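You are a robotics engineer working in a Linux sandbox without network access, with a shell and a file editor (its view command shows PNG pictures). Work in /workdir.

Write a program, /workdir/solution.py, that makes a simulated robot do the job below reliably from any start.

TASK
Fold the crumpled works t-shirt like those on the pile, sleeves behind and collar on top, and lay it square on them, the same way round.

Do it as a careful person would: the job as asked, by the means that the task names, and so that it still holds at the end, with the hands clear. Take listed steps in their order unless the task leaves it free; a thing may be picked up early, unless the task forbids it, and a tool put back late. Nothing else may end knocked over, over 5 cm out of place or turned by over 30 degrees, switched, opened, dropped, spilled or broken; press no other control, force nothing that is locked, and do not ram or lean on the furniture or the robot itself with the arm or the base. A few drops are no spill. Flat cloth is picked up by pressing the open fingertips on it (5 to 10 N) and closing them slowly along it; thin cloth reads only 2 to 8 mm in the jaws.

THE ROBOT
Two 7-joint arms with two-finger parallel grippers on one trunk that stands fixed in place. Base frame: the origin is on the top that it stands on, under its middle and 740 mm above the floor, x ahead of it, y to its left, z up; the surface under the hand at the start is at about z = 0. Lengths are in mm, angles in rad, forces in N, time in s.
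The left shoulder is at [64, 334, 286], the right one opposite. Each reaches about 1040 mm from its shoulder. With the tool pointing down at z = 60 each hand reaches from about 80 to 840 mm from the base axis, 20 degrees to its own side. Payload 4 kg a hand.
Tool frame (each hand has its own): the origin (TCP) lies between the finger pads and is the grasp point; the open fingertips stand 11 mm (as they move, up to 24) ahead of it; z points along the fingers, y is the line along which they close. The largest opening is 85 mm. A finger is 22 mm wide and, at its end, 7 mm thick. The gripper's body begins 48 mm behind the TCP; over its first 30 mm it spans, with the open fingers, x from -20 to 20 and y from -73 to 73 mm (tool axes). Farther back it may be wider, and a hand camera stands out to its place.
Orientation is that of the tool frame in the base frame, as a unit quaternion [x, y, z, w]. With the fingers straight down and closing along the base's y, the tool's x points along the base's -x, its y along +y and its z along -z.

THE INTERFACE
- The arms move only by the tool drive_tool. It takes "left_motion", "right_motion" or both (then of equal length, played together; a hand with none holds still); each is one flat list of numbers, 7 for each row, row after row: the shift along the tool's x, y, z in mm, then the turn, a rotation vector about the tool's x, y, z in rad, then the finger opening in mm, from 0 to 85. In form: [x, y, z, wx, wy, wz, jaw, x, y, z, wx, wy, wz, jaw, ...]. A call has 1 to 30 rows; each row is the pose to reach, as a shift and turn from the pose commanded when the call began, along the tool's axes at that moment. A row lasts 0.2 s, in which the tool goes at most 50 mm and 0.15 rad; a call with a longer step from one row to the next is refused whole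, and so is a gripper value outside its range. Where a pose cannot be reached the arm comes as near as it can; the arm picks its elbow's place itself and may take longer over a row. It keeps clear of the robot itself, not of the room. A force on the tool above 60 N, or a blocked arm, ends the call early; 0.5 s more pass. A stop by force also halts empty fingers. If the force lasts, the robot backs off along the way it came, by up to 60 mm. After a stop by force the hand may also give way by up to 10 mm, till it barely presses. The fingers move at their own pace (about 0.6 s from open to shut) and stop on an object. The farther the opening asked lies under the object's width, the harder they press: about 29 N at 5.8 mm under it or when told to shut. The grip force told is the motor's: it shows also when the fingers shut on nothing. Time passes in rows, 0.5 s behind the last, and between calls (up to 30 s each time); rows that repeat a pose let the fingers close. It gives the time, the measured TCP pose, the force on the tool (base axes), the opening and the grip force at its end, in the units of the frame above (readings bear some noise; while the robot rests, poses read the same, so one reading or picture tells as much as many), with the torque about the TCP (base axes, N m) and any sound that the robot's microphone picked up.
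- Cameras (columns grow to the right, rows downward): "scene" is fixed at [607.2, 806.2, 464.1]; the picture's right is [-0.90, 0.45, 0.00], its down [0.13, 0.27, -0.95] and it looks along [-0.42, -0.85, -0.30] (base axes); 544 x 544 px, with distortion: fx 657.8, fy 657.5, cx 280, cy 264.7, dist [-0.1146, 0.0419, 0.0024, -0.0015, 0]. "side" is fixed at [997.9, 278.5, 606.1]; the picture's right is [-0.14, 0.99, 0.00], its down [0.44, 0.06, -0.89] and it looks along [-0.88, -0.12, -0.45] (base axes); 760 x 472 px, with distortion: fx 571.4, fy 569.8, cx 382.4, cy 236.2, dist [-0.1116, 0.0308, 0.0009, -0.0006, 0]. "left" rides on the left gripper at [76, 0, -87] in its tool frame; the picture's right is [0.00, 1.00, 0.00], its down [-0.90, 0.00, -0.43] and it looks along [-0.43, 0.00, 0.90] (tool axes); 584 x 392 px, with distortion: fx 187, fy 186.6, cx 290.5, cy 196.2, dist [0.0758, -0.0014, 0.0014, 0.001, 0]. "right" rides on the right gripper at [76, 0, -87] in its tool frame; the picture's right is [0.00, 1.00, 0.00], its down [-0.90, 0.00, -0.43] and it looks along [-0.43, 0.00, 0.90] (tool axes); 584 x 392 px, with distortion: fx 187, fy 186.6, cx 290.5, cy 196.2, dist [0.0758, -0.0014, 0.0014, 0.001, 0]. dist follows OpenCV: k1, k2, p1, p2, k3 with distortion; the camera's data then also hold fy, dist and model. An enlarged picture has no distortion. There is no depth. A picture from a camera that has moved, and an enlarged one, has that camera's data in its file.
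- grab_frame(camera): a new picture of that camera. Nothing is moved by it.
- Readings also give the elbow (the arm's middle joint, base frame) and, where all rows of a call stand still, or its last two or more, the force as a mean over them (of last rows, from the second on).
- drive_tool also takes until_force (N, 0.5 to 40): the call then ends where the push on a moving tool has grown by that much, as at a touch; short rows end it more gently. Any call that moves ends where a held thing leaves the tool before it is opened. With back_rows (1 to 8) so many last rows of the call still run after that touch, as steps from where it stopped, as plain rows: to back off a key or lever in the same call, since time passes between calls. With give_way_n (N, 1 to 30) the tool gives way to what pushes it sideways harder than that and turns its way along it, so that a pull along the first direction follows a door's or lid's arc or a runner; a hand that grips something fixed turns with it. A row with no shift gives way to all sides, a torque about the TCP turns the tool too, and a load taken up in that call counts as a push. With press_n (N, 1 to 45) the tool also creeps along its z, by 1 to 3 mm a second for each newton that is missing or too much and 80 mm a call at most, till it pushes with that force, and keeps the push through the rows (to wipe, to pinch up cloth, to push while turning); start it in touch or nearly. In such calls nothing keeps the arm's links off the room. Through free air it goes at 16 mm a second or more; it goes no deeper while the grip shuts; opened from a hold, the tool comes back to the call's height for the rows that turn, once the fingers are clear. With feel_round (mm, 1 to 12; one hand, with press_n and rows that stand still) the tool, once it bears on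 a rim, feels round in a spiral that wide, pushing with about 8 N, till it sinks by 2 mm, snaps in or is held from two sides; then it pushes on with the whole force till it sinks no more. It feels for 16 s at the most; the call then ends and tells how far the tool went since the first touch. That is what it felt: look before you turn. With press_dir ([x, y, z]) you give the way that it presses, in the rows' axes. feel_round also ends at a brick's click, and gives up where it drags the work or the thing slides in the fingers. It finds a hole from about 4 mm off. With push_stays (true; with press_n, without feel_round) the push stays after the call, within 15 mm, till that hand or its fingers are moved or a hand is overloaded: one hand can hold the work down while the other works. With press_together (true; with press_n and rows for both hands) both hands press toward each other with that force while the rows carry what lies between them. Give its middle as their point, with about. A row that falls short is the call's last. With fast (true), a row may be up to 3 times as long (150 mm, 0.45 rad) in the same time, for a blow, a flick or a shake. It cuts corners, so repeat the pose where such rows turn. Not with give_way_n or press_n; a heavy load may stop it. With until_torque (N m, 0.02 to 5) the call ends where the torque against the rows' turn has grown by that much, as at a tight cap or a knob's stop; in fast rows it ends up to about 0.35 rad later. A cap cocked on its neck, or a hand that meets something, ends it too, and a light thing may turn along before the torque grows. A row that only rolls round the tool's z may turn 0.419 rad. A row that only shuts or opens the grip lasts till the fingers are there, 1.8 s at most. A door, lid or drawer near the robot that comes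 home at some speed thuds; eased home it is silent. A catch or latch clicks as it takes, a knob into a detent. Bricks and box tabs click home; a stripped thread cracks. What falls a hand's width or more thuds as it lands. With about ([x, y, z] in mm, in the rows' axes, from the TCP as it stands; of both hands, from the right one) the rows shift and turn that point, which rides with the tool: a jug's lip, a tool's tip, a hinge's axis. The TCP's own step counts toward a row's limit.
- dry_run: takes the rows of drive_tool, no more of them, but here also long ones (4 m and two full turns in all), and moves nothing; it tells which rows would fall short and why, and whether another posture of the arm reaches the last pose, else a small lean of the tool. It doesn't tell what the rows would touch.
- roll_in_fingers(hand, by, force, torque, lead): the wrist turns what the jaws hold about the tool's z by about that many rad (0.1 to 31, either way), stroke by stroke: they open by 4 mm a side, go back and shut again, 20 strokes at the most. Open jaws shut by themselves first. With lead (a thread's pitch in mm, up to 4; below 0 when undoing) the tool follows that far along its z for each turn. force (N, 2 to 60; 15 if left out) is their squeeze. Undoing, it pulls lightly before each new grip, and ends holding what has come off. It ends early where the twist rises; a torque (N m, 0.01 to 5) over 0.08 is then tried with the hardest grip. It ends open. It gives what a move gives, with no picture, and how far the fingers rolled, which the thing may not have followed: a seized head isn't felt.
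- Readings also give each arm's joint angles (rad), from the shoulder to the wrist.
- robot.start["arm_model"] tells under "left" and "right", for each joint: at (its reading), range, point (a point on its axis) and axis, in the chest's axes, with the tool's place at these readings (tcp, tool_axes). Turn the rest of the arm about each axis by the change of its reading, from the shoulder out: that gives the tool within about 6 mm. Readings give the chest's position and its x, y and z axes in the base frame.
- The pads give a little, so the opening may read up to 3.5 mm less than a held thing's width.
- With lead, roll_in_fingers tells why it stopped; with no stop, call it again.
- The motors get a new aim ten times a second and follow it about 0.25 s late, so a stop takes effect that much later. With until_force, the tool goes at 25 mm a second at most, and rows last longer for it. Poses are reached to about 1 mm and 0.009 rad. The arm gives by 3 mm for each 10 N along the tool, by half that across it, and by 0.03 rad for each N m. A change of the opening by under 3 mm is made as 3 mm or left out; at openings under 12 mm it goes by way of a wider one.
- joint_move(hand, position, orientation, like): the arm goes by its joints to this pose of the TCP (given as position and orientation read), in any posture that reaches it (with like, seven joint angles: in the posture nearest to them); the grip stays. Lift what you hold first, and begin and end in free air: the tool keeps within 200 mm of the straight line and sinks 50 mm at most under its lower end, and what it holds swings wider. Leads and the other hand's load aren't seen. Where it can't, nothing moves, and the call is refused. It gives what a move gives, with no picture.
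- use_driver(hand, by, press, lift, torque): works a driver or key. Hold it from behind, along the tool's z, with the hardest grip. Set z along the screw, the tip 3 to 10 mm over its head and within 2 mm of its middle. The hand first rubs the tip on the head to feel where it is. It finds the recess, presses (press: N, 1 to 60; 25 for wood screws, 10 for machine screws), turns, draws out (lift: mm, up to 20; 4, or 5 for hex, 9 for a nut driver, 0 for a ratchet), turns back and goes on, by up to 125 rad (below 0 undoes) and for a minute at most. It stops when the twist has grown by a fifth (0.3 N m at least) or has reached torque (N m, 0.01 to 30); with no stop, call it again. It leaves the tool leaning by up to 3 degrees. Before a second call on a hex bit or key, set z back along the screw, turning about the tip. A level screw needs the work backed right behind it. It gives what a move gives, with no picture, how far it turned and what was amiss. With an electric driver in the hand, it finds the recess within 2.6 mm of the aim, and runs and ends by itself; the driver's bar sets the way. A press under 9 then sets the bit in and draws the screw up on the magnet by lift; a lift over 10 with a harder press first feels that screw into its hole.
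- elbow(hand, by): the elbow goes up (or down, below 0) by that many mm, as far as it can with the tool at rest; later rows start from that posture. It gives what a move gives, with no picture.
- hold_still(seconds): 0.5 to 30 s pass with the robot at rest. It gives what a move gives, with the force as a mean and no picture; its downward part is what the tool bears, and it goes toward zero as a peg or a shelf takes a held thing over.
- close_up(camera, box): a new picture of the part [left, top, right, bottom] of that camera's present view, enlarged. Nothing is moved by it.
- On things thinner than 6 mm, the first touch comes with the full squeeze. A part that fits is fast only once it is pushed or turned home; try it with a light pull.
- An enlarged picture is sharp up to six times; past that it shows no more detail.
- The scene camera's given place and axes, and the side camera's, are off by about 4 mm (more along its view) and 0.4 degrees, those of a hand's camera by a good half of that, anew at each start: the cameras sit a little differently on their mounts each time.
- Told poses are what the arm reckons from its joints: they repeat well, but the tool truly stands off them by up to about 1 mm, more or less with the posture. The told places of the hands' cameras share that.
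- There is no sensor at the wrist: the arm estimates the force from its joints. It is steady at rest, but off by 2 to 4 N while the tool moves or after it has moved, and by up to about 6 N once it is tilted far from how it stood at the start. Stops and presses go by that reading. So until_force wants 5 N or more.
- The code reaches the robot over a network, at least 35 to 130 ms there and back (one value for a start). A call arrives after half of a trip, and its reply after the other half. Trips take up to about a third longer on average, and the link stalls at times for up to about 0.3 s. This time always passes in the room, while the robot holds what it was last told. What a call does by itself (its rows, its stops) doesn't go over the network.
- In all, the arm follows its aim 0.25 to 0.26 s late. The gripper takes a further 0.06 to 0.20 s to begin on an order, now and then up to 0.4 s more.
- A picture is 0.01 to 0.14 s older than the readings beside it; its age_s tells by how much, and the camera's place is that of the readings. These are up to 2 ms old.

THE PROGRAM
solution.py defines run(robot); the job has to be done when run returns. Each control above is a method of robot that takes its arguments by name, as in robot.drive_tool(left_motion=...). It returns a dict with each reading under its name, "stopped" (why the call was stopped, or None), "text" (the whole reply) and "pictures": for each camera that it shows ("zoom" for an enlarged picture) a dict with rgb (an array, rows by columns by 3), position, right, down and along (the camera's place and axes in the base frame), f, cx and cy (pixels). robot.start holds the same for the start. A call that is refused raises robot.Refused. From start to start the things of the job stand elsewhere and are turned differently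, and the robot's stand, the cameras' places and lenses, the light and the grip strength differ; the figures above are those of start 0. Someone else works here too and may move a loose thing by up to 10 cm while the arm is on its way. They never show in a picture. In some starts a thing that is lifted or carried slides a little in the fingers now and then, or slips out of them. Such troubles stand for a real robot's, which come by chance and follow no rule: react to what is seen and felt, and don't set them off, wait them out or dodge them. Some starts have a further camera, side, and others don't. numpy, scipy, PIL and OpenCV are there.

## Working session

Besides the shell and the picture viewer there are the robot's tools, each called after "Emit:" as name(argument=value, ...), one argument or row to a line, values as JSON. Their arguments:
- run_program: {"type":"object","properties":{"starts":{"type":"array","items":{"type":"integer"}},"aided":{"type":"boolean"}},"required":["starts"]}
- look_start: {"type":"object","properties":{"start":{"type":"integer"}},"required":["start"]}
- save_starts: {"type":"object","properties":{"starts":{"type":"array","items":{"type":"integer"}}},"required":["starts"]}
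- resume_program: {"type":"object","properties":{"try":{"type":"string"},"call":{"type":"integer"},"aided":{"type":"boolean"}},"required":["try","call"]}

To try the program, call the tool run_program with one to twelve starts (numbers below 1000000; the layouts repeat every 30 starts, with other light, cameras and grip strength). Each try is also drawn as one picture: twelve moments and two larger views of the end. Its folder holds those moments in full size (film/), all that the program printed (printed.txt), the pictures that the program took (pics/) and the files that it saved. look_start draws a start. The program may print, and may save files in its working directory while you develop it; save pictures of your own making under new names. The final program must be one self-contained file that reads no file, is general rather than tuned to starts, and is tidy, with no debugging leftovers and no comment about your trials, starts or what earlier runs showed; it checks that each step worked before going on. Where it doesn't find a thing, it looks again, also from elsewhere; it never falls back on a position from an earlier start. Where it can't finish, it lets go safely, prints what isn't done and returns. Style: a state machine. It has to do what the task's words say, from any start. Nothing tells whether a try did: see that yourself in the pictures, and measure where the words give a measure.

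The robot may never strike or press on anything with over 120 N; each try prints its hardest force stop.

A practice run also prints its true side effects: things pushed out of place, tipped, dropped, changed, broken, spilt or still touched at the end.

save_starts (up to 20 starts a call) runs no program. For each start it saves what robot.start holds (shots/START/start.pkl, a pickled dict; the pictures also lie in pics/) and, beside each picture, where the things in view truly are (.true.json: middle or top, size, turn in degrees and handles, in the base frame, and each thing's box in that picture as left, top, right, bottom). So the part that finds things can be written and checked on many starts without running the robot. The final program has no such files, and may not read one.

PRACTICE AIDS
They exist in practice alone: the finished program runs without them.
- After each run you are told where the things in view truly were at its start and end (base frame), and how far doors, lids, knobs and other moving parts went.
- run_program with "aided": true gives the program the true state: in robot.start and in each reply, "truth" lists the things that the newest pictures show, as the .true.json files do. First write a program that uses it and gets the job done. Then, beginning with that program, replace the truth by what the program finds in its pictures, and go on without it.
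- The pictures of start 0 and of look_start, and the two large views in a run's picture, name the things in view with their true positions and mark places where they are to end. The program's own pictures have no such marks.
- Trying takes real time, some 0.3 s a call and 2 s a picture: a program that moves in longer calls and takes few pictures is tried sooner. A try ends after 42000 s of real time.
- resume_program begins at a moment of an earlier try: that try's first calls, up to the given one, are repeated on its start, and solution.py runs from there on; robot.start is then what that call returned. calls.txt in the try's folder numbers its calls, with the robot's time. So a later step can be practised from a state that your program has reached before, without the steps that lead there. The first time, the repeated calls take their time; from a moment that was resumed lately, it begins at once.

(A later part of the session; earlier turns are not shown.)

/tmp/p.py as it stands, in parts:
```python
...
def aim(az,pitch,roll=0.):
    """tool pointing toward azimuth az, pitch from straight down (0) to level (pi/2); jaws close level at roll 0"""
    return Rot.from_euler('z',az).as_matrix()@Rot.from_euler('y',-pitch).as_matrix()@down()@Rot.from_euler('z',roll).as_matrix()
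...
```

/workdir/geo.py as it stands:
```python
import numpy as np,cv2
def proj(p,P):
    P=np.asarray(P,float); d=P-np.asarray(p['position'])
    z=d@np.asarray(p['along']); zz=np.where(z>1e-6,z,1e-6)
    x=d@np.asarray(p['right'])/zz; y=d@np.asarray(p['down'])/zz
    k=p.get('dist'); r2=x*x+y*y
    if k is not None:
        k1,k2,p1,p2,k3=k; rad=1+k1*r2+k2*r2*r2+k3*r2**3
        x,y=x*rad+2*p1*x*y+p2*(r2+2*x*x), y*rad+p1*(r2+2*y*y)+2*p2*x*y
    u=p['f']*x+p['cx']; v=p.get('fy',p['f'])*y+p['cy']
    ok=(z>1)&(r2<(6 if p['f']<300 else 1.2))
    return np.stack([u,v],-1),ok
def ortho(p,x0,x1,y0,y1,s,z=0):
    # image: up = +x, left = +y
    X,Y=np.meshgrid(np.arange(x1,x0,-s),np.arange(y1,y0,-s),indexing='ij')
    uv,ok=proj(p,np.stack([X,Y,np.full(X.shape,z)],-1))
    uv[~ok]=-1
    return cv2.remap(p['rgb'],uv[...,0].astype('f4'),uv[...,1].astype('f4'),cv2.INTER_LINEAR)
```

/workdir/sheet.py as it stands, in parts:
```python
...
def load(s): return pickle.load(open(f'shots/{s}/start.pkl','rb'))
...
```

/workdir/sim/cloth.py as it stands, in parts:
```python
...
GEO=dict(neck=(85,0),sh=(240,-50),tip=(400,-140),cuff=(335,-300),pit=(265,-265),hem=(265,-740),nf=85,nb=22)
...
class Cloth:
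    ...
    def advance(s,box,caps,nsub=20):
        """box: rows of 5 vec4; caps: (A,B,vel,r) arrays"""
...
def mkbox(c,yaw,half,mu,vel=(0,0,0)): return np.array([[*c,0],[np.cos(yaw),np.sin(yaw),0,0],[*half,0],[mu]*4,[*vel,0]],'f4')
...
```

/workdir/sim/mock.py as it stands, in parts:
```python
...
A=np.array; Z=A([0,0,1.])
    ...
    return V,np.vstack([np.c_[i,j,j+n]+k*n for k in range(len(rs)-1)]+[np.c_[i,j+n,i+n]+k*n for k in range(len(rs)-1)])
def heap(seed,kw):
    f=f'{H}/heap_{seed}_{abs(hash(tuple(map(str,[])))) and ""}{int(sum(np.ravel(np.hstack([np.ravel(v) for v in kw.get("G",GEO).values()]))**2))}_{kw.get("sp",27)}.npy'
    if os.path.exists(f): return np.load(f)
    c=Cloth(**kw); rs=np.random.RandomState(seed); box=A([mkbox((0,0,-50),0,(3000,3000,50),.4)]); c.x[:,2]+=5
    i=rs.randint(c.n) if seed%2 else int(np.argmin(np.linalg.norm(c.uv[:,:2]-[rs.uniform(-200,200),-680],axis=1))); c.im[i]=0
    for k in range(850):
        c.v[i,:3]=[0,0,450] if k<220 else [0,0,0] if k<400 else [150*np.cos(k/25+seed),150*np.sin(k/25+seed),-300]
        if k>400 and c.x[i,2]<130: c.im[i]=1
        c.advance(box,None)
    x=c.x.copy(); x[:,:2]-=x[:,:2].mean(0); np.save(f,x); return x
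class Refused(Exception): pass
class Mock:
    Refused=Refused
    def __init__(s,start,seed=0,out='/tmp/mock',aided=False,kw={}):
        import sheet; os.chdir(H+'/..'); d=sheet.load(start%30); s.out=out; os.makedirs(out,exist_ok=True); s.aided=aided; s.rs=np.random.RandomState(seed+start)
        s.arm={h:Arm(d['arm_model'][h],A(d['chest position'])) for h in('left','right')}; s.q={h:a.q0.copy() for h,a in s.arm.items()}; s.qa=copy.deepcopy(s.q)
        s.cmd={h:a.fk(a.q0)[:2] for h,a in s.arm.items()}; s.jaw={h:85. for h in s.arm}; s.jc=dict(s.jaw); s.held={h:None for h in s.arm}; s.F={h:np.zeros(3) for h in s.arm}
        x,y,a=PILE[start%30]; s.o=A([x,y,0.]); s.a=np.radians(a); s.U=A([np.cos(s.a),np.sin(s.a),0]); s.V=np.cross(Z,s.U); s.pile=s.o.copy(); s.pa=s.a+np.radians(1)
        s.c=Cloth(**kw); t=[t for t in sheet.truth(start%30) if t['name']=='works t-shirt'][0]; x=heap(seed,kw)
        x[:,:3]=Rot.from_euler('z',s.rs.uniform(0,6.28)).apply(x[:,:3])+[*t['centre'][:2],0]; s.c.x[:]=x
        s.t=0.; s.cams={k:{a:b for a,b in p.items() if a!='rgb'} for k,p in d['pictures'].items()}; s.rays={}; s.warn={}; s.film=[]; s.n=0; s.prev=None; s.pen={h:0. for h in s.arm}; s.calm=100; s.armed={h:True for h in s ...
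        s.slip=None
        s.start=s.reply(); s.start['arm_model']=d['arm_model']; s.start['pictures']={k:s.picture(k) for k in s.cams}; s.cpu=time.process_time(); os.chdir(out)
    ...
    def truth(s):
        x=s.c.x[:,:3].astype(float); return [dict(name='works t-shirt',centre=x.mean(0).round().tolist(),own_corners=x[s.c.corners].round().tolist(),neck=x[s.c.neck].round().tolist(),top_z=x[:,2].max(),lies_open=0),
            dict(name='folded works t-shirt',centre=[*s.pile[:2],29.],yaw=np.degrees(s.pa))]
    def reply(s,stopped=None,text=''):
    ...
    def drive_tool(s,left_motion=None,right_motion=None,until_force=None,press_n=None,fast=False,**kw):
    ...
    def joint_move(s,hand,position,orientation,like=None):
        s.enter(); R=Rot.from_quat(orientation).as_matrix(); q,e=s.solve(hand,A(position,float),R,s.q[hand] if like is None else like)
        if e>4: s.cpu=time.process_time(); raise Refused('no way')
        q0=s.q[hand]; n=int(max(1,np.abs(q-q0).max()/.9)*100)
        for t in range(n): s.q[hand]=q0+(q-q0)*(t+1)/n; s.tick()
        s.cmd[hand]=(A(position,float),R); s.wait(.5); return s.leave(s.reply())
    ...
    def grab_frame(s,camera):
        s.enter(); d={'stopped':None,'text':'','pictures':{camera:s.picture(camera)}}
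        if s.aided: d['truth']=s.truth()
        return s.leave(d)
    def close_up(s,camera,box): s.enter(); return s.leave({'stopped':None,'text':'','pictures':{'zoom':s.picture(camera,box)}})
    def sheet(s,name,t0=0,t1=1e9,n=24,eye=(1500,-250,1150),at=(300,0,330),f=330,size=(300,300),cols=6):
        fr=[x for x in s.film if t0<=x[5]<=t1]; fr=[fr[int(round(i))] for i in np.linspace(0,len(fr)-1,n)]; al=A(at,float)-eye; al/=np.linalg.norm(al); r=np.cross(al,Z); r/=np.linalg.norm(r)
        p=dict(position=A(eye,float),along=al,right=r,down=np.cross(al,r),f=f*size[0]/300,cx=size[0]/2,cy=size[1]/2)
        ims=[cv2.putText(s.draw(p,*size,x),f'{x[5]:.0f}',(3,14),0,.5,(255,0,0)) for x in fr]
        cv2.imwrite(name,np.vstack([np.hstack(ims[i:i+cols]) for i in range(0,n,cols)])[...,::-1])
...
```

View /workdir/v/a.png

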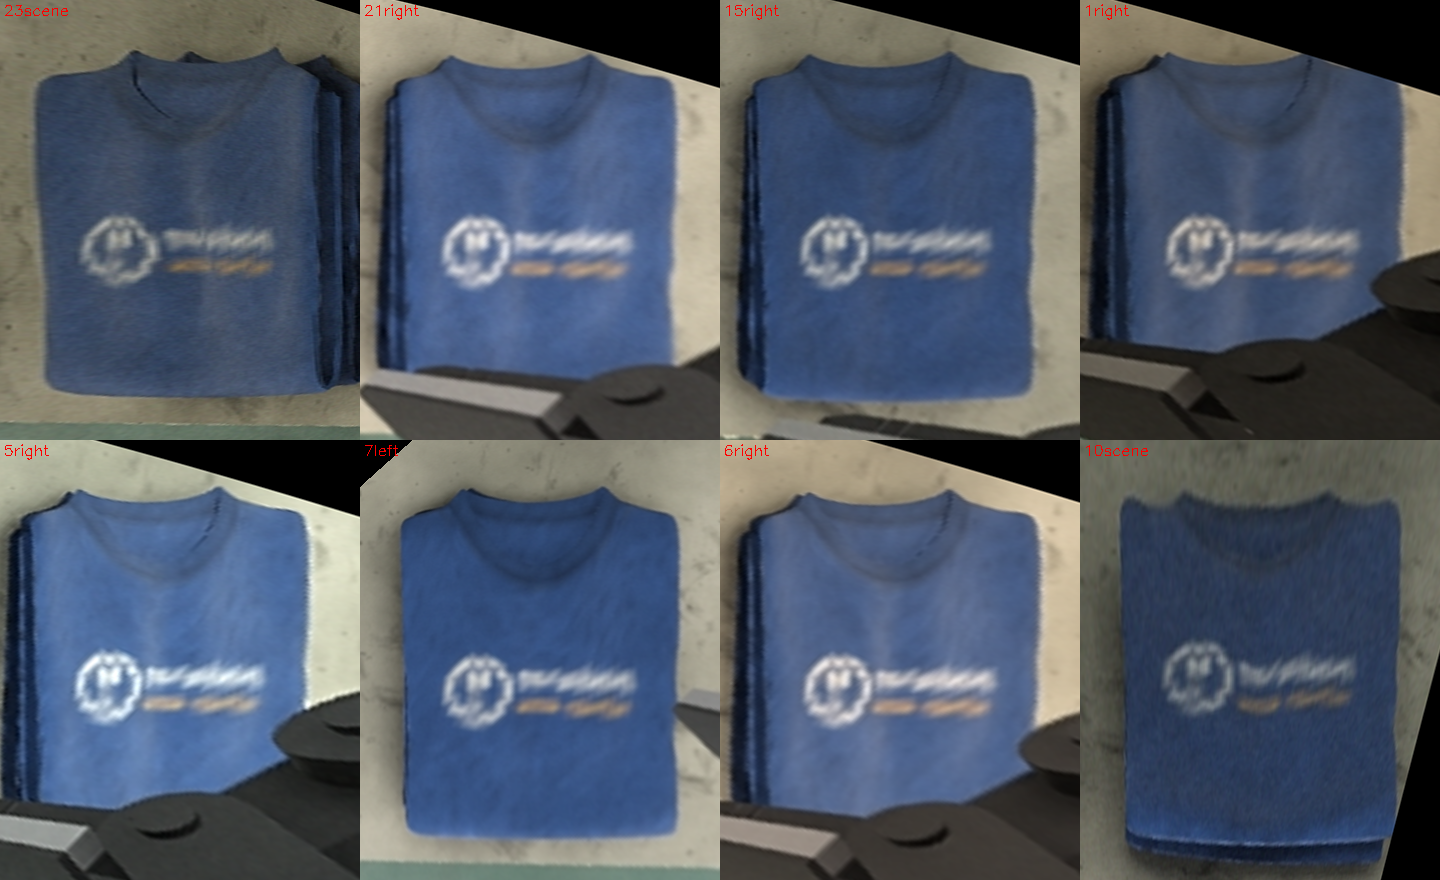

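```bash
cd /workdir; cat > src/lib.py <<'E'
import cv2
import numpy as np
from scipy.spatial.transform import Rotation

HANDS = ("left", "right")
UP = np.array([0.0, 0.0, 1.0])
PI = np.pi


def vec(*values):
    return np.array(values, float)


def unit(v):
    return np.asarray(v, float) / (np.linalg.norm(v) + 1e-12)


def heading(angle):
    return vec(np.cos(angle), np.sin(angle), 0.0)


def bearing(v):
    return float(np.arctan2(v[1], v[0]))


def wrap(angle):
    return (angle + PI) % (2 * PI) - PI


def at_height(p, z):
    return vec(p[0], p[1], z)


def turn(rotvec):
    return Rotation.from_rotvec(rotvec).as_matrix()


def rotvec(matrix):
    return Rotation.from_matrix(matrix).as_rotvec()


def other(hand):
    return HANDS[hand == "left"]


class Arm:
    """Geometry of one arm. A hand's pose is a point and a yaw: the way its camera faces."""

    UPPER, FORE, HAND = 421.0, 314.0, 310.0

    def __init__(self, model, chest):
        self.zero = vec(*model["at"])
        self.points = np.array(model["point"]) + chest
        self.axes = np.array([unit(a) for a in model["axis"]])
        self.shoulder = at_height(self.points[0], self.points[1][2])

    def outward(self, p):
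        return bearing(p - self.shoulder)

    def joints(self, p, lean):
        """Shoulder, elbow and wrist pitch (elbow up) and the wrist's distance from the shoulder."""
        r = np.linalg.norm((p - self.shoulder)[:2]) - self.HAND * np.sin(lean)
        z = p[2] - self.shoulder[2] + self.HAND * np.cos(lean)
        span = np.hypot(r, z)
        cosine = (span ** 2 - self.UPPER ** 2 - self.FORE ** 2) / (2 * self.UPPER * self.FORE)
        elbow = np.arccos(np.clip(cosine, -1, 1))
        shoulder = np.arctan2(r, z) - np.arctan2(self.FORE * np.sin(elbow), self.UPPER + self.FORE * np.cos(elbow))
        return shoulder, elbow, PI - lean - shoulder - elbow, span

    def lean(self, p):
        """The least lean of the fingers from straight down with which the arm reaches p."""
        leans = np.arange(-0.9, 2.2, 0.005)
        _, elbow, wrist, span = self.joints(p, leans)
        longest = np.interp(p[2], [80, 300], [724, 700])
        strain = np.maximum.reduce([(span - longest) / 300, elbow - 2.35, np.abs(wrist) - 1.85, 0 * span])
        return float(leans[np.argmin(100 * strain + np.abs(leans))])

    def reaches(self, p):
        return self.joints(p, self.lean(p))[3] < 728

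    def frame(self, p, yaw, lean=None):
        lean = self.lean(p) if lean is None else lean
        upright = np.column_stack([heading(yaw), heading(yaw - PI / 2), -UP])
        return turn(heading(self.outward(p) - PI / 2) * lean) @ upright

    def yaw(self, p, frame):
        """The inverse of frame(), unwrapped about the arm's outward way."""
        out = self.outward(p)
        lean = np.arctan2(frame[:, 2] @ heading(out), -frame[2, 2])
        return out + wrap(bearing(turn(heading(out - PI / 2) * -lean) @ frame[:, 0]) - out)

    def posture(self, p, yaw):
        shoulder, elbow, wrist, _ = self.joints(p, self.lean(p))
        out = self.outward(p)
        return [float(q) for q in (-out, shoulder, 0, elbow, 0, wrist, wrap(out - yaw))]


class Body:
    """The robot's moves in the base frame."""

    def __init__(self, robot):
        self.robot = robot
        self.last = robot.start
        chest = vec(*robot.start["chest position"])
        self.arms = {h: Arm(robot.start["arm_model"][h], chest) for h in HANDS}
        self.jaw = {h: 85.0 for h in HANDS}
        self.aim = {h: self.measured(h) for h in HANDS}

    def measured(self, hand):
        return vec(*self.last[hand + "_position"]), Rotation.from_quat(self.last[hand + "_orientation"]).as_matrix()

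    def place(self, hand):
        return self.aim[hand][0].copy()

    def yaw(self, hand):
        return self.arms[hand].yaw(*self.aim[hand])

    def width(self, hand):
        return self.last[hand + "_width"]

    def drive(self, rows, **options):
        """Plays rows of (point, frame, opening) for each hand; tells whether all were reached."""
        count = len(next(iter(rows.values())))
        for first in range(0, count, 30):
            motions = {}
            for hand, path in rows.items():
                origin, axes = self.aim[hand]
                motions[hand + "_motion"] = [
                    float(x) for p, frame, jaw in path[first:first + 30]
                    for x in (*(axes.T @ (p - origin)), *rotvec(axes.T @ frame), jaw)]
            self.last = self.robot.drive_tool(**motions, **options)
            done = not self.last["stopped"]
            for hand, path in rows.items():
                p, frame, self.jaw[hand] = path[min(first + 30, count) - 1]
                here = self.measured(hand)
                near = np.linalg.norm(here[0] - p) < 12 and np.linalg.norm(rotvec(frame.T @ here[1])) < 0.06
                self.aim[hand] = (p, frame) if near and done and not options.get("press_n") else here
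                done = done and (near or "press_n" in options)
            if not done:
                return False
        return True

    def move(self, step=48.0, jaws=None, rest=0, options=None, **ways):
        """Takes the hands together through their lists of (point, yaw); None keeps either."""
        jaws = {**self.jaw, **(jaws or {})}
        state, skew = {}, {}
        for hand in ways:
            p, frame = self.aim[hand]
            state[hand] = (p, self.yaw(hand))
            skew[hand] = rotvec(self.arms[hand].frame(*state[hand]).T @ frame)
        rows = {hand: [] for hand in ways}
        previous = dict(self.aim)
        for leg in range(max(len(way) for way in ways.values())):
            goal = {}
            for hand, way in ways.items():
                p, yaw = way[min(leg, len(way) - 1)]
                p = state[hand][0] if p is None else np.asarray(p, float)
                out = self.arms[hand].outward(p)
                goal[hand] = (p, state[hand][1] if yaw is None else out + wrap(yaw - out))

            def pose(hand, t):
                p, yaw = (a + (b - a) * t for a, b in zip(state[hand], goal[hand]))
                return p, self.arms[hand].frame(p, yaw) @ turn(skew[hand] * (1 - t) * (leg == 0))

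            ts = np.linspace(0, 1, 41)
            fine = {hand: [pose(hand, t) for t in ts] for hand in ways}
            cost = np.max([[max(np.linalg.norm(b[0] - a[0]) / step, np.linalg.norm(rotvec(a[1].T @ b[1])) / 0.135, 1e-4)
                            for a, b in zip(path, path[1:])] for path in fine.values()], axis=0)
            total = np.r_[0, np.cumsum(cost)]
            for k in np.interp(np.linspace(0, total[-1], int(np.ceil(total[-1])) + 1)[1:], total, np.arange(41)):
                i = min(int(k), 39)
                for hand, path in fine.items():
                    (p, frame), (q, later) = path[i], path[i + 1]
                    rows[hand].append((p + (q - p) * (k - i), frame @ turn(rotvec(frame.T @ later) * (k - i)), jaws[hand]))
            state = goal
        return self.drive({hand: path + path[-1:] * rest for hand, path in rows.items()}, **(options or {}))

    def jump(self, hand, p, yaw):
        """Goes by the joints, elbow up."""
        arm = self.arms[hand]
        frame = arm.frame(p, yaw)
        self.last = self.robot.joint_move(hand=hand, position=[float(x) for x in p], like=arm.posture(p, yaw),
                                          orientation=[float(x) for x in Rotation.from_matrix(frame).as_quat()])
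        self.aim[hand] = self.measured(hand)

    def grip(self, hands, openings, **options):
        return self.drive({h: [(*self.aim[h], float(jaw)) for jaw in openings] for h in hands}, **options)

    def picture(self, camera):
        return self.robot.grab_frame(camera=camera)["pictures"][camera]


def project(picture, points):
    """Pixel places of points, -1 where the camera doesn't see them."""
    d = points - np.asarray(picture["position"])
    depth = np.maximum(d @ np.asarray(picture["along"]), 1e-3)
    x, y = d @ np.asarray(picture["right"]) / depth, d @ np.asarray(picture["down"]) / depth
    r2 = x * x + y * y
    k1, k2, p1, p2, k3 = picture["dist"] if picture.get("dist") is not None else (0,) * 5
    r2c = np.minimum(r2, 10)
    radial = 1 + k1 * r2c + k2 * r2c ** 2 + k3 * r2c ** 3
    u = picture["f"] * (x * radial + 2 * p1 * x * y + p2 * (r2 + 2 * x * x)) + picture["cx"]
    v = picture.get("fy", picture["f"]) * (y * radial + p1 * (r2 + 2 * y * y) + 2 * p2 * x * y) + picture["cy"]
    rows, columns = picture["rgb"].shape[:2]
    seen = (r2 < (6 if picture["f"] < 300 else 2)) & (u >= 0) & (u <= columns - 1) & (v >= 0) & (v <= rows - 1)
    return np.where(seen, u, -1).astype("f4"), np.where(seen, v, -1).astype("f4")


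def sample(picture, points):
    return cv2.remap(picture["rgb"], *project(picture, points), cv2.INTER_LINEAR)


def grid(centre, angle, half_x, half_y, pitch=2.0):
    x, y = np.meshgrid(np.arange(-half_x, half_x + 1, pitch), np.arange(half_y, -half_y - 1, -pitch))
    return x, y, centre + x[..., None] * heading(angle) + y[..., None] * heading(angle + PI / 2)


def blue(rgb):
    r, g, b = np.moveaxis(cv2.GaussianBlur(rgb.astype("f4"), (0, 0), 1.0), -1, 0)
    mask = ((b - r) / (b + r + 12) > 0.17) & (b > 1.08 * g)
    return cv2.morphologyEx(mask.astype("u1"), cv2.MORPH_OPEN, np.ones((3, 3), "u1")) > 0
E
cat > src/e4.py <<'E'


def run(robot):
    import sys, time, traceback
    sys.stdout = open('log.txt', 'w', buffering=1)
    try:
        experiment(robot)
    except Exception:
        traceback.print_exc(file=sys.stdout)


def experiment(robot):
    import time
    t0 = time.time()
    b = Body(robot)
    key = int(round(robot.start['left_position'][0] * 10 + robot.start['right_position'][1] * 10))
    VAR = VARIANTS.get(round(robot.start['left_position'][0] * 10), 0)
    first = HANDS[VAR & 1]; along = bool(VAR & 2); wide = (60, 40, 80)[VAR // 4]
    print('VAR', VAR, first, 'along', along, 'wide', wide)
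    T = {}
    def absorb(d):
        for t in d.get('truth') or []:
            if t['name'] == 'works t-shirt': T['s'] = t
            elif t['name'].startswith('folded') and t['centre'][2] > 20: T['p'] = t
    def log(tag):
        d = b.last; absorb(d)
        print(f"{tag} t={d['time']} real={time.time()-t0:.0f} stop={d['stopped']}")
        for h in HANDS:
            print('   ', h[0], d[h+'_position'], 'err', np.round(b.measured(h)[0]-b.aim[h][0], 1), 'w', d[h+'_width'], 'F', d[h+'_ft_force'], 'q', np.round(d[h+'_joint angles'], 2).tolist())
        for l in d['text'].split('\n'):
            if l and not l.startswith(('time', 'left_', 'right_', 'chest', 'truth')): print('    text:', l[:300])
    def snap(*cams):
        out = []
        for c in cams:
            if c in robot.start['pictures']:
                d = robot.grab_frame(camera=c); absorb(d); out.append(d['pictures'][c])
        print('    T', T['s']['own_corners'], T['s']['neck'], T['s']['lies_open'], T['s']['top_z'], 'pile', T.get('p', {}).get('centre'), T.get('p', {}).get('yaw'))
        return out[0]
    def corners(): return np.array(T['s']['own_corners'], float)
    def go(tag, **kw):
        ok = b.move(**kw); log(tag)
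        if not ok:
            ok = b.move(**{k: v[-1:] if k in HANDS else v for k, v in kw.items()}); log(tag + ' again')
    def pinch(spots, jaw):
        for h, (p, yaw) in spots.items(): print('    pinch', h, p.round(), round(yaw, 2), 'lean', round(b.arms[h].lean(p + 25 * UP), 2))
        tip = 24 - 13 * (jaw / 85) ** 2.2
        go('down', jaws={h: jaw for h in spots}, **{h: [(p + 110 * UP, yaw), (p + (tip + 12) * UP, yaw)] for h, (p, yaw) in spots.items()})
        b.grip(spots, [jaw] * 6, press_n=7); log('press')
        b.grip(spots, [jaw * .7, jaw * .4, 0], press_n=7); log('shut')
    def sideways(h, p, angle):
        return min((angle, angle + PI), key=lambda a: abs(wrap(a - b.arms[h].outward(p))))
    def take_tip(h, guess, way, index):
        yaw = sideways(h, guess, bearing(way) + PI / 2) if along else bearing(-way)
        go('hover', **{h: [(at_height(guess, 260), yaw)]}, jaws={h: 85})
        pic = snap(h, 'side', 'scene')
        x, y, P = grid(at_height(guess, 8), bearing(way), 200, 200)
        im = sample(pic, P); m = blue(im) & (np.hypot(x, y) < 200)
        m &= ~((np.abs((P - O) @ U) < 175) & (np.abs((P - O) @ V) < 215))
        n, lab, st, _ = cv2.connectedComponentsWithStats(m.astype('u1'))
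        true = corners()[index]
        g = true + 15 * way
        if n > 1:
            m = lab == 1 + np.argmax(st[1:, 4])
            tip = P[m & (x < x[m].min() + 6)].mean(0)
            inward = unit(P[m & (np.linalg.norm(P - tip, axis=-1) < 60)].mean(0) - tip)
            print('    seen tip', tip.round(), 'true', true)
            if np.linalg.norm((tip - true)[:2]) < 90: g = tip + (17 if along else 25) * inward
        pinch({h: (at_height(g, 2), yaw)}, 60); snap(h)
    absorb(robot.start)
    a = PI / 4
    O = at_height(T['p']['centre'], 0) if 'p' in T else vec(530, 356, 0); U = heading(a); V = heading(a + PI / 2); TOP = 38.
    second = other(first); side = {'left': 1, 'right': -1}; Y = vec(0, 1, 0)
    c = vec(*T['s']['centre']); oc = corners(); d = unit(at_height(oc[3] - c, 0)); g = at_height(oc[3] - 12 * d, 2)
    park = {'left': vec(430, 520, 330), 'right': vec(380, -330, 330)}
    b.jump(second, park[second], -.5 * side[second]); log('park')
    yaw = bearing(d)
    if abs(wrap(yaw - b.arms[first].outward(g))) > 2.3: yaw = sideways(first, g, yaw + PI / 2)
    b.jump(first, at_height(g, 260), yaw); log('above'); snap(first)
    pinch({first: (g, yaw)}, 50)
    # single hang
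    s = side[first]; T0 = vec(300, 50 - 110 * s, 0); out = b.arms[first].outward(T0)
    go('hang', rest=3, **{first: [(at_height(g, 300), None), (at_height(T0, 930), out)], second: [(None, None)]})
    snap(second, first, 'side', 'scene'); oc = corners(); low = int(np.argmin(oc[:, 2])); diag = oc[3, 2] - oc[low, 2]; span = oc[3, 2] - oc[2, 2]
    print('diag', diag, 'span', span, 'low', low)
    z = 930 - oc[low, 2]; way = s * Y
    go('lay', **{first: [(at_height(T0, z + 10), None), (at_height(T0 + 270 * way, z - 240), -.3 * s)]})
    take_tip(second, T0, way, low)
    # diagonal
    T1 = vec(220, 30 - 60 * s, 0); D = .9 * diag; X = vec(1, 0, 0)
    here = b.place(second)
    go('diag', rest=2, **{first: [(None, None), (at_height(T1 + 60 * X + .6 * D * way, 600), -.3 * s)], second: [(at_height(here, 200), None), (at_height(T1 + 60 * X - .4 * D * way, 600), .3 * s)]})
    snap('side', 'scene', first, second); oc = corners(); z = 600 - oc[2, 2]; print('drop', z)
    shift = at_height(vec(260, 50 + 110 * -s, 0) - oc[2], 0); p1 = b.place(first) + shift; p2 = b.place(second) + shift
    T1 = at_height(oc[2] + shift, 0)
    go('lay2', **{first: [(at_height(p1, z + 10), None), (at_height(T1 + 40 * X + 480 * way, z + 60), None), (at_height(T1 + 40 * X + 480 * way, z + 60), None)],
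                  second: [(at_height(p2, z + 10), None), (at_height(T1 + 130 * X - 60 * way, z - 130), None), (at_height(T1 + 70 * X + 250 * way, 170), None)]})
    b.grip([second], [70]); log('let go')
    go('rise', **{second: [(b.place(second) - 60 * way + 120 * UP, None)]})
    take_tip(second, T1, way, 2)
    # T pose over the pile
    def pair(u, v, z, half, yaw=None):
        return {h: (O + (u + side[h] * half) * U + v * V + z * UP, sideways(h, O + side[h] * half * U, a + PI / 2) if yaw is None else yaw) for h in HANDS}
    def ways(*pairs): return {h: [p[h] for p in pairs] for h in HANDS}
    half = span / 2; YAW = a - PI / 2 if not along else a
    lift = {first: (None, None), second: (at_height(b.place(second), 300), None)}
    go('T', rest=2, **ways(lift, pair(0, 60, 700, half, YAW)))
    snap('side', 'scene', 'left', 'right'); oc = corners(); drop = 700 - oc[:2, 2].mean(); print('drop', drop)
    if VAR % 3 == 0:
        b.move(options=dict(until_force=6), **{'left': [(b.place('left') + 120 * U, None)]}); log('taut'); snap('side', 'scene', 'left', 'right')
        oc = corners(); drop = 700 - oc[:2, 2].mean(); half = np.linalg.norm(b.place('left') - b.place('right')) / 2 - 15; print('drop', drop, 'half', half)
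    def drape(tag, u, half, drop, under, yaw):
        up = drop - under
        go(tag, step=42, **ways(pair(u, -180 + under, TOP + drop + 15, half, yaw), pair(u, -180, TOP + up, half, yaw), pair(u, -180 + up - 20, TOP + 35, half, yaw)))
    def release(jaw=45):
        b.grip(HANDS, [jaw]); log('open')
    def survey(tag):
        go(tag, jaws={'left': 85, 'right': 85}, left=[(b.place('left') + 150 * UP, None), (O + 440 * UP - 20 * V, a + PI / 2)], right=[(b.place('right') + 150 * UP, None), (vec(330, -60, 330), a)])
        pic = snap('left', 'right', 'side', 'scene'); robot.close_up(camera='left', box=[120, 0, 460, 228])
        return pic
    drape('rough', 0, half, drop, 290, YAW); release(); pic = survey('look1')
    # shoulders
    oc = corners(); mid = float((vec(*T['s']['neck']) - O) @ U); mid = float(np.clip(mid, -40, 40))
    x, y, P = grid(O + 12 * UP, a, 450, 330); m = blue(sample(pic, P)); spots = {}
    for h in HANDS:
        u = mid + side[h] * 205; col = m & (np.abs(x - u) < 6) & (y < 260)
        v = y[col].max() if col.any() else 100; print('    shoulder', h, u, v)
        spots[h] = (O + u * U + (v - 20) * V + 5 * UP, a)
    go('over', **{h: [(at_height(spots[h][0], 260), a)] for h in HANDS})
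    pinch(spots, 60); snap('left', 'right')
    half = np.linalg.norm(b.place('left') - b.place('right')) / 2 - 3
    go('hang2', rest=2, **ways(pair(0, 100, 200, half, a), pair(40, 120, 800, half, a)))
    snap('side', 'scene', 'left', 'right'); oc = corners(); drop = 800 - oc[:2, 2].mean(); print('drop', drop)
    drape('half', 45, half, drop, drop - 315, a); release(); pic = survey('look2')
    # fold line
    mid = float(np.clip((vec(*T['s']['neck']) - O) @ U, 30, 80)); m = blue(sample(pic, P))
    col = m & (np.abs(x - mid + 215) < 6) & (y < 260); v0, v1 = (y[col].min(), y[col].max()) if col.any() else (-180, 140); print('    ends', mid, v0, v1)
    v0 = max(v0, -195); v1 = min(v1, 160); u = mid - 135; yaw = a - PI / 2
    spots = {'left': (O + u * U + (v1 - 25) * V + (TOP + 5) * UP, yaw), 'right': (O + u * U + (v0 + 35) * V + (TOP + 5) * UP, yaw)}
    go('over', **{h: [(at_height(spots[h][0], 260), yaw)] for h in HANDS})
    pinch(spots, wide); snap('left', 'right')
    def line(u, z): return {h: (at_height(spots[h][0] + (u - (spots[h][0] - O) @ U) * U, z), yaw) for h in HANDS}
    far = 135 + span / 2 + 15
    go('hang3', rest=2, **ways(line(u + 30, 200), line(138 - (far - 276), TOP + far + 30))); snap('side', 'scene', 'left', 'right')
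    go('final', step=36, **ways(line(138, TOP + 290), line(-125, TOP + 45))); snap('side', 'scene')
    release(); survey('look3')
E
python3 - <<'E'
import sheet
V={}
for i,s in enumerate([7,8,11,12,13,15,18,24,27,9,23,26]):
    d=sheet.load(s); V[round(d['left_position'][0]*10)]=i
    T=sheet.truth(s); print(s,i,[(t['centre'],t.get('own_corners',[0]*4)[3]) for t in T],list(d['pictures']))
open('src/e4.py','a').write(f'\n\nVARIANTS = {V}\n'); print(len(V))
E
python3 - <<'E'
import re
s=open('/workdir/sim/mock.py').read()
a=s.index('def heap(seed,kw):'); b=s.index('class Refused')
s=s[:a]+'''def heap(seed,kw):
    f=f'{H}/heap_{seed}_{int(sum(np.ravel(np.hstack([np.ravel(v) for v in kw.get("G",GEO).values()]))**2))}_{kw.get("sp",27)}.npy'
    if os.path.exists(f): return np.load(f)
    c=Cloth(**kw); rs=np.random.RandomState(seed); box=A([mkbox((0,0,-50),0,(3000,3000,50),.4)]); c.x[:,2]+=5
    i=c.corners[3]; c.x[:,:2]-=c.x[i,:2]; c.im[i]=0
    for k in range(1000):
        c.v[i,:3]=[0,0,450] if k<220 else [0,0,0] if k<400 else [150*np.cos(k/25+seed),150*np.sin(k/25+seed),-300] if k<680 else np.clip((A([135,0,120 if k<780 else 4])-c.x[i,:3])*5,-250,250)
        if k>880: c.im[i]=1
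        if 300<k<900:
            r=np.linalg.norm(c.x[:,:2],axis=1)+1e-3; m=(r>110)&(c.x[:,2]<200)&(c.im>0); c.v[m,:2]-=c.x[m,:2]/r[m,None]*np.minimum((r[m,None]-110)*5,120)
        c.advance(box,None)
    x=c.x.copy(); x[:,:2]-=x[:,:2].mean(0); np.save(f,x); return x
'''+s[b:]
s=s.replace("Rot.from_euler('z',s.rs.uniform(0,6.28)).apply","Rot.from_euler('z',np.angle(complex(*(A(t['own_corners'][3])-t['centre'])[:2])/complex(*x[s.c.corners[3],:2]))).apply")
s=s.replace("dict(name='folded works t-shirt',centre=[*s.pile[:2],29.],yaw=np.degrees(s.pa))","dict(name='folded works t-shirt',centre=[*s.pile[:2].round().tolist(),29.],yaw=round(np.degrees(s.pa)))")
open('/workdir/sim/mock.py','w').write(s)
E
rm sim/heap*; cat src/lib.py src/e4.py > /tmp/p.py; timeout 570 python3 sim/mock.py /tmp/p.py 7 0 aided; grep -v '^    [lr] ' /tmp/mock/7_0/log.txt | cut -c1-200
```

```text
7 0 [([191.0, 38.0, 45.0], [315.0, 14.0, 1.0]), ([530.0, 356.0, 29.0], 0), ([522.0, 373.0, 9.0], 0)] ['scene', 'right', 'left', 'side']
8 1 [([197.0, 36.0, 45.0], [311.0, -17.0, 1.0]), ([530.0, 356.0, 29.0], 0), ([522.0, 373.0, 9.0], 0)] ['scene', 'right', 'left', 'side']
11 2 [([194.0, 76.0, 45.0], [317.0, 46.0, 1.0]), ([530.0, 356.0, 29.0], 0), ([522.0, 373.0, 9.0], 0)] ['scene', 'right', 'left', 'side']
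12 3 [([180.0, 16.0, 45.0], [306.0, 27.0, 1.0]), ([530.0, 356.0, 29.0], 0), ([522.0, 373.0, 9.0], 0)] ['scene', 'right', 'left', 'side']
13 4 [([197.0, 28.0, 45.0], [309.0, -30.0, 1.0]), ([530.0, 356.0, 29.0], 0), ([522.0, 373.0, 9.0], 0)] ['scene', 'right', 'left', 'side']
15 5 [([182.0, 20.0, 45.0], [302.0, 59.0, 1.0]), ([530.0, 356.0, 29.0], 0), ([522.0, 373.0, 9.0], 0)] ['scene', 'right', 'left', 'side']
18 6 [([201.0, -30.0, 45.0], [326.0, -52.0, 1.0]), ([530.0, 356.0, 29.0], 0), ([522.0, 373.0, 9.0], 0)] ['scene', 'right', 'left', 'side']
24 7 [([194.0, 64.0, 45.0], [309.0, 12.0, 1.0]), ([530.0, 356.0, 29.0], 0)] ['scene', 'right', 'left', 'side']
27 8 [([207.0, 99.0, 45.0], [333.0, 97.0, 1.0]), ([530.0, 356.0, 29.0], 0)] ['scene', 'right', 'left', 'side']
9 9 [([193.0, -37.0, 45.0], [306.0, -94.0, 1.0]), ([565.0, 320.0, 29.0], 0), ([557.0, 337.0, 9.0], 0)] ['scene', 'right', 'left', 'side']
23 10 [([207.0, -58.0, 45.0], [333.0, -70.0, 1.0]), ([459.0, 285.0, 29.0], 0)] ['scene', 'right', 'left', 'side']
26 11 [([197.0, -35.0, 45.0], [316.0, 8.0, 1.0])] ['scene', 'right', 'left', 'side']
12
VAR 0 left along False wide 60
park t=2.8 real=0 stop=None
above t=6.7 real=1 stop=None
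    T [[31.0, 10.0, 1.0], [52.0, -43.0, 86.0], [101.0, -69.0, 6.0], [387.0, 0.0, 22.0]] [247.0, 66.0, 49.0] 0 114.27912902832031 pile [530.0, 356.0, 29.0] 46
    pinch left [375.   2.   2.] -0.19 lean 0.0
down t=8.6 real=3 stop=None
press t=10.4 real=7 stop=None
shut t=12.6 real=12 stop=None
hang t=18.0 real=22 stop=None
    T [[374.0, -27.0, 194.0], [258.0, 56.0, 324.0], [210.0, -17.0, 199.0], [352.0, -59.0, 935.0]] [210.0, -95.0, 609.0] 0 936.6275024414062 pile [530.0, 356.0, 29.0] 46
diag 741.0 span 736.0 low 0
lay t=21.8 real=29 stop=None
hover t=25.6 real=36 stop=None
    T [[388.0, -23.0, 1.0], [317.0, 120.0, 1.0], [229.0, -13.0, 2.0], [349.0, 233.0, 484.0]] [185.0, 180.0, 192.0] 0 514.5802612304688 pile [530.0, 356.0, 29.0] 46
    seen tip [ 364. -111.    8.] true [388. -23.   1.]
    pinch right [388.  -8.   2.] -1.57 lean 0.0
down t=27.8 real=40 stop=None
press t=29.6 real=44 stop=None
shut t=31.8 real=48 stop=None
    T [[388.0, -22.0, 10.0], [317.0, 121.0, 4.0], [229.0, -14.0, 1.0], [349.0, 232.0, 484.0]] [186.0, 180.0, 192.0] 0 514.56787109375 pile [530.0, 356.0, 29.0] 46
diag t=36.9 real=57 stop=None
    T [[297.0, -293.0, 590.0], [334.0, -150.0, 295.0], [195.0, -152.0, 192.0], [302.0, 342.0, 646.0]] [233.0, 211.0, 320.0] 0 646.4664306640625 pile [530.0, 356.0, 29.0] 46
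drop 408.0
lay2 t=41.2 real=65 stop=None
let go t=42.7 real=68 stop=None
rise t=43.9 real=70 stop=None
hover t=47.3 real=76 stop=None
    T [[436.0, 23.0, 31.0], [401.0, 192.0, 1.0], [268.0, 121.0, 7.0], [307.0, 399.0, 494.0]] [222.0, 454.0, 157.0] 0 503.5570983886719 pile [530.0, 356.0, 29.0] 46
    seen tip [369.   0.   8.] true [268. 121.   7.]
    pinch right [268. 136.   2.] -1.57 lean 0.0
down t=49.8 real=80 stop=None
press t=51.6 real=84 stop=None
shut t=53.8 real=88 stop=None
    T [[436.0, 24.0, 29.0], [401.0, 192.0, 1.0], [268.0, 121.0, 13.0], [312.0, 401.0, 498.0]] [228.0, 459.0, 154.0] 0 503.8319396972656 pile [530.0, 356.0, 29.0] 46
T t=58.7 real=96 stop=None
    T [[284.0, 163.0, 481.0], [420.0, 332.0, 349.0], [241.0, 137.0, 686.0], [728.0, 622.0, 727.0]] [501.0, 463.0, 594.0] 0 730.3945922851562 pile [530.0, 356.0, 29.0] 46
drop 285.0
taut t=64.1 real=107 stop=force
    T [[311.0, 177.0, 488.0], [500.0, 440.0, 329.0], [241.0, 137.0, 686.0], [793.0, 681.0, 731.0]] [566.0, 481.0, 629.0] 0 735.7726440429688 pile [530.0, 356.0, 29.0] 46
drop 291.5 half 405.42487015806574
rough t=69.5 real=118 stop=None
open t=70.8 real=121 stop=None
look1 t=77.3 real=133 stop=None
    T [[359.0, 83.0, 1.0], [472.0, 412.0, 57.0], [503.0, 1.0, -331.0], [772.0, 246.0, -128.0]] [763.0, 165.0, -123.0] 0 76.65355682373047 pile [530.0, 356.0, 29.0] 46
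    shoulder left 234.69848480983504 100
    shoulder right -175.30151519016496 32.0
over t=80.8 real=141 stop=None
    pinch left [639. 579.   5.] 0.79 lean 0.0
    pinch right [398. 241.   5.] 0.79 lean 0.0
down t=82.7 real=144 stop=None
press t=84.5 real=148 stop=None
shut t=86.7 real=152 stop=None
    T [[360.0, 84.0, 3.0], [477.0, 402.0, 54.0], [493.0, -21.0, -330.0], [729.0, 301.0, -116.0]] [774.0, 169.0, -172.0] 0 77.2167739868164 pile [530.0, 356.0, 29.0] 46
!! t=87.8 left vs robot -4
!! t=87.8 right vs robot -4
!! t=88.0 left vs robot -19
!! t=88.0 right vs robot -19
hang2 t=91.6 real=163 stop=None
    T [[277.0, 333.0, 607.0], [238.0, 361.0, 680.0], [409.0, 227.0, 233.0], [311.0, 401.0, 312.0]] [367.0, 450.0, 234.0] 0 814.9593505859375 pile [530.0, 356.0, 29.0] 46
drop 156.5
half t=100.0 real=182 stop=None
open t=101.4 real=185 stop=None
!! t=101.6 left vs robot -31
!! t=101.6 right vs robot -31
look2 t=105.2 real=195 stop=None
    T [[413.0, 123.0, 99.0], [440.0, 226.0, 54.0], [500.0, 73.0, 1.0], [445.0, 139.0, 53.0]] [397.0, 236.0, 1.0] 0 156.2616424560547 pile [530.0, 356.0, 29.0] 46
    ends 30.0 -242.0 100.0
over t=111.1 real=215 stop=None
    pinch left [403. 335.  43.] -0.79 lean 0.0
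    pinch right [569. 169.  43.] -0.79 lean 0.0
down t=112.8 real=220 stop=None
press t=114.6 real=225 stop=None
shut t=116.8 real=232 stop=None
    T [[418.0, 123.0, 98.0], [453.0, 243.0, 67.0], [488.0, 64.0, 3.0], [465.0, 156.0, 54.0]] [395.0, 219.0, 1.0] 0 157.77645874023438 pile [530.0, 356.0, 29.0] 46
hang3 t=120.4 real=243 stop=None
    T [[535.0, 176.0, 292.0], [519.0, 243.0, 378.0], [666.0, 158.0, 404.0], [581.0, 175.0, 456.0]] [568.0, 294.0, 403.0] 0 609.2628784179688 pile [530.0, 356.0, 29.0] 46
final t=125.7 real=258 stop=None
    T [[703.0, 261.0, 70.0], [653.0, 295.0, 119.0], [694.0, 106.0, -55.0], [676.0, 149.0, 54.0]] [763.0, 100.0, 55.0] 0 154.29751586914062 pile [530.0, 356.0, 29.0] 46
open t=127.2 real=262 stop=None
look3 t=133.4 real=280 stop=None
    T [[829.0, 132.0, -731.0], [922.0, -12.0, -724.0], [642.0, 127.0, -638.0], [702.0, 89.0, -685.0]] [681.0, 158.0, -739.0] 0 -580.6484375 pile [530.0, 356.0, 29.0] 46
end t=135 real=285/workdir/sim/cloth.py:134: RuntimeWarning: overflow encountered in cast
  def pad(a): return np.ascontiguousarray(np.c_[a,np.zeros(len(a))],'f4')
```

View /tmp/mock/7_0/film.png

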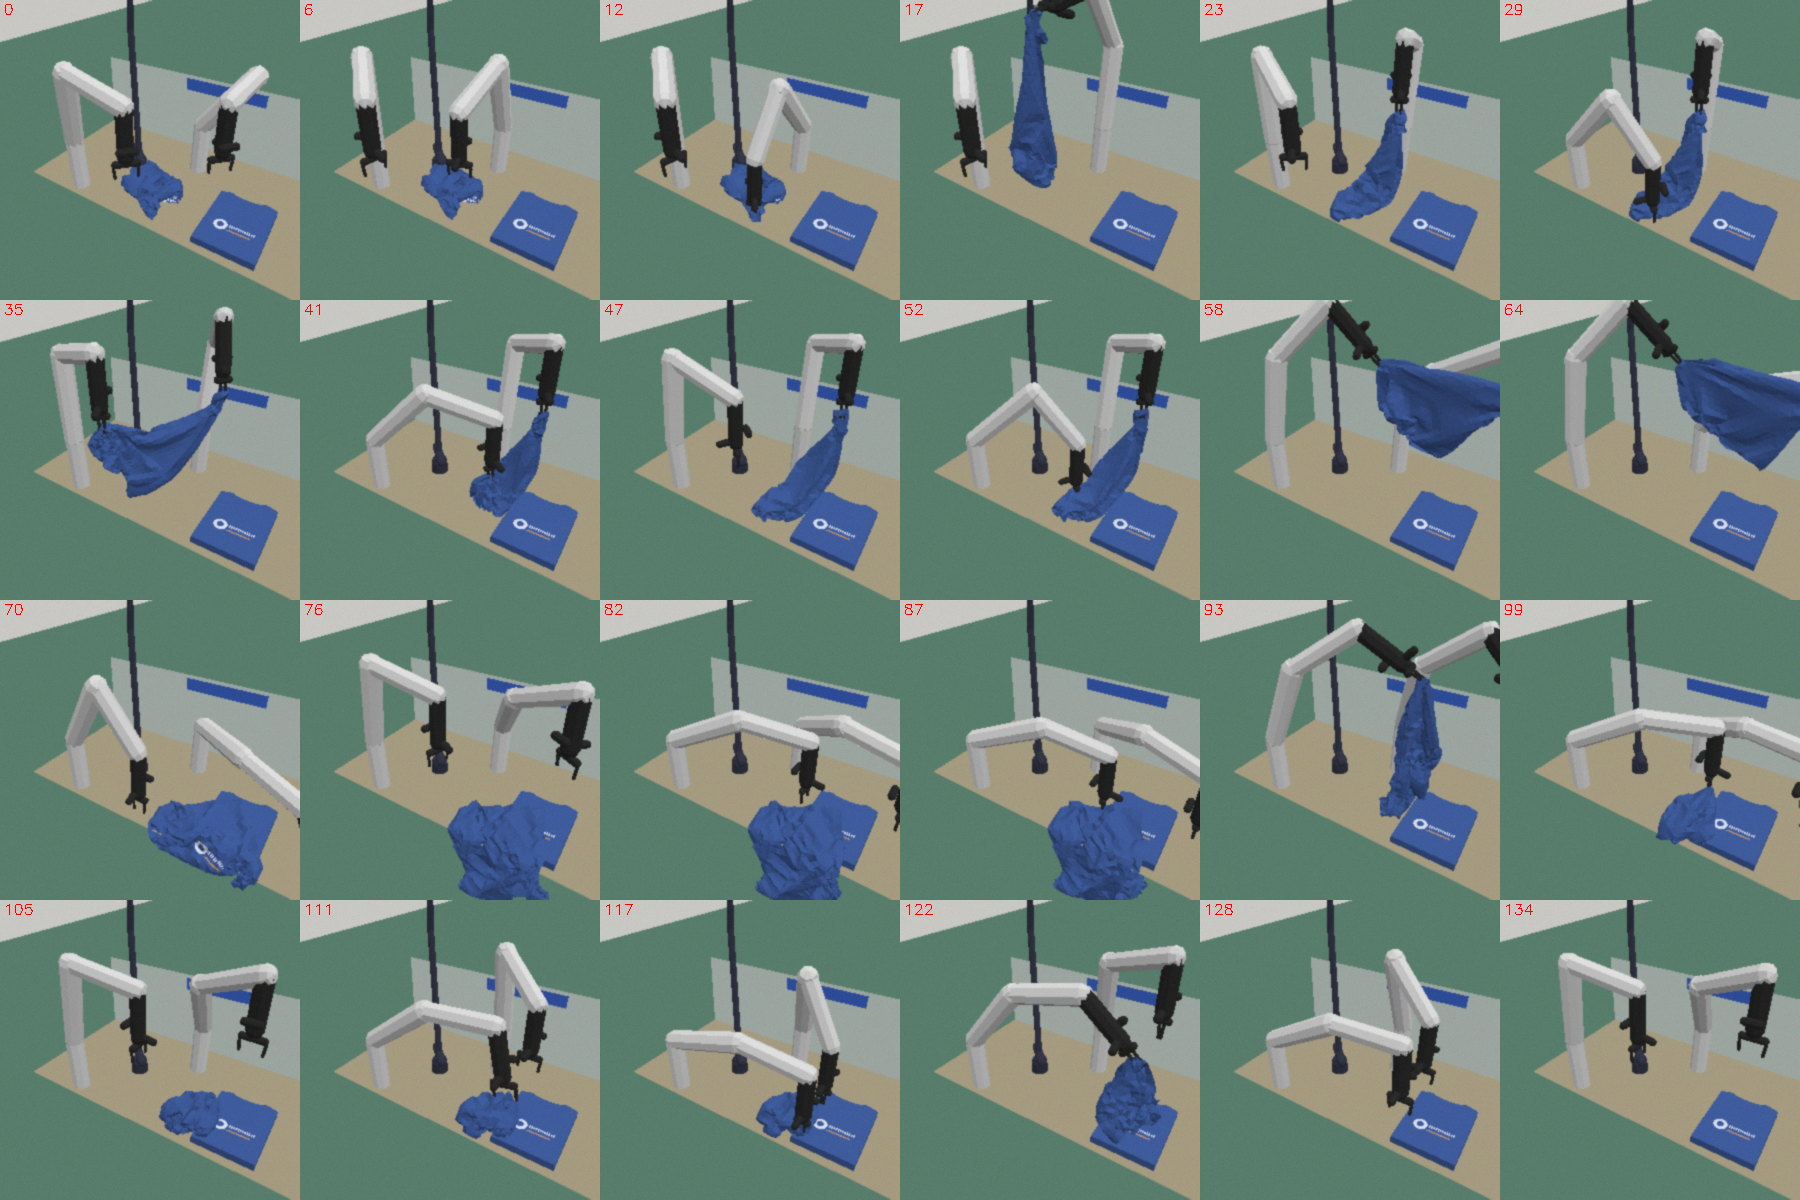

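```bash
cd /workdir; grep -A2 -E '^(T|over|hang2|shut) t=(58|80|91|86)' /tmp/mock/7_0/log.txt | cut -c1-200; python3 - <<'E'
s=open('/workdir/sim/mock.py').read()
a=s.index('def heap(seed,kw):'); b=s.index('class Refused')
s=s[:a]+'''def crossings(c):
    from scipy.spatial import cKDTree
    x=c.x[:,:3].astype(float); P=cKDTree(x[c.E].mean(1)).sparse_distance_matrix(cKDTree(x[c.T].mean(1)),40,output_type='ndarray'); E,T=c.E[P['i']],c.T[P['j']]
    ok=~(E[:,:,None]==T[:,None,:]).any((1,2)); E,T=E[ok],T[ok]; o=x[E[:,0]]; d=x[E[:,1]]-o; e1=x[T[:,1]]-x[T[:,0]]; e2=x[T[:,2]]-x[T[:,0]]; h=np.cross(d,e2); f=1/((e1*h).sum(1)+1e-12); w=o-x[T[:,0]]
    u=f*(w*h).sum(1); q=np.cross(w,e1); v=f*(d*q).sum(1); t=f*(e2*q).sum(1); return int(((u>0)&(v>0)&(u+v<1)&(t>0)&(t<1)).sum())
def heap(seed,kw):
    f=f'{H}/heap_{seed}_{int(sum(np.ravel(np.hstack([np.ravel(v) for v in kw.get("G",GEO).values()]))**2))}_{kw.get("sp",27)}.npy'
    if os.path.exists(f): return np.load(f)
    c=Cloth(**kw); rs=np.random.RandomState(seed); box=A([mkbox((0,0,-50),0,(3000,3000,50),.9)]); c.x[:,2]+=5
    i=c.corners[3]; c.x[:,:2]-=c.x[i,:2]; c.im[i]=0
    for k in range(1050):
        c.v[i,:3]=[0,0,400] if k<250 else [0,0,0] if k<400 else [200*np.cos(k/20+seed),200*np.sin(k/20+seed),-250] if k<740 else np.clip((A([170,0,120 if k<820 else 4])+c.x[:,:3].mean(0)*[1,1,0]-c.x[i,:3])*5,-250,250)
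        if k>950: c.im[i]=1
        if 250<k<400: c.v*=np.float32(.95)
        c.advance(box,None)
        if k%100==0: print(k,crossings(c),end='; ')
    x=c.x.copy(); x[:,:2]-=x[:,:2].mean(0); np.save(f,x); return x
'''+s[b:]
open('/workdir/sim/mock.py','w').write(s)
E
rm sim/heap*; cd sim; python3 - <<'E'
from mock import *
for seed in (0,1):
    x=heap(seed,{}); print(x.min(0),x.max(0))
E
```

```text
T t=58.7 real=96 stop=None
    l [748.1, 658.4, 697.9] err [ 0.3 -0.2 -2.1] w 4.5 F [-3.8, -3.6, 0.9] q [-0.08, 0.53, 0.98, 0.67, -0.84, 0.91, 1.54]
    r [227.4, 138.3, 698.5] err [ 0.   0.1 -1.5] w 5.1 F [3.5, 3.6, -1.2] q [1.08, 0.15, -0.21, 0.64, 0.07, 1.59, -2.04]
--
over t=80.8 real=141 stop=None
    l [639.1, 578.3, 260.2] err [-0.3 -0.2  0.2] w 85.0 F [-0.1, 0.7, 0.8] q [-0.13, 0.93, 0.93, 0.73, -0.7, 1.7, -0.09]
    r [397.3, 240.0, 259.1] err [-0.3 -0.5 -0.9] w 85.0 F [0.3, 0.1, 0.2] q [0.92, 0.94, -0.45, 0.59, 0.36, 1.6, -0.38]
--
shut t=86.7 real=152 stop=None
    l [639.2, 578.8, 26.0] err [0. 0. 0.] w 0.0 F [-0.3, 0.3, 8.4] q [-0.06, 1.16, 0.84, 1.11, -0.82, 1.2, 0.07]
    r [397.7, 240.5, 26.0] err [0. 0. 0.] w 4.5 F [0.1, -0.8, 8.1] q [0.89, 1.16, -0.41, 0.88, 0.41, 1.16, -0.45]
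--
hang2 t=91.6 real=163 stop=None
    l [618.6, 613.5, 797.4] err [ 0.3 -0.5 -2.6] w 0.0 F [0.7, 0.5, 0.2] q [0.12, 0.28, 1.13, 0.68, -0.65, 1.1, -0.08]
    r [328.5, 324.2, 797.6] err [-0.1 -0.1 -2.4] w 4.5 F [0.4, -1.2, -0.7] q [0.95, 0.38, -0.51, 0.64, 0.4, 0.79, -0.55]
0 0; 100 0; 200 0; 300 0; 400 0; 500 0; 600 59; 700 109; 800 164; 900 182; 1000 207; [-169.64511  -148.8525      1.299998    0.      ] [198.90356 174.45187 130.01326   0.     ]
0 0; 100 0; 200 0; 300 0; 400 0; 500 3; 600 46; 700 82; 800 112; 900 134; 1000 153; [-204.54306   -153.36128      1.2999982    0.       ] [181.30396 190.82767 118.97121   0.     ]
```

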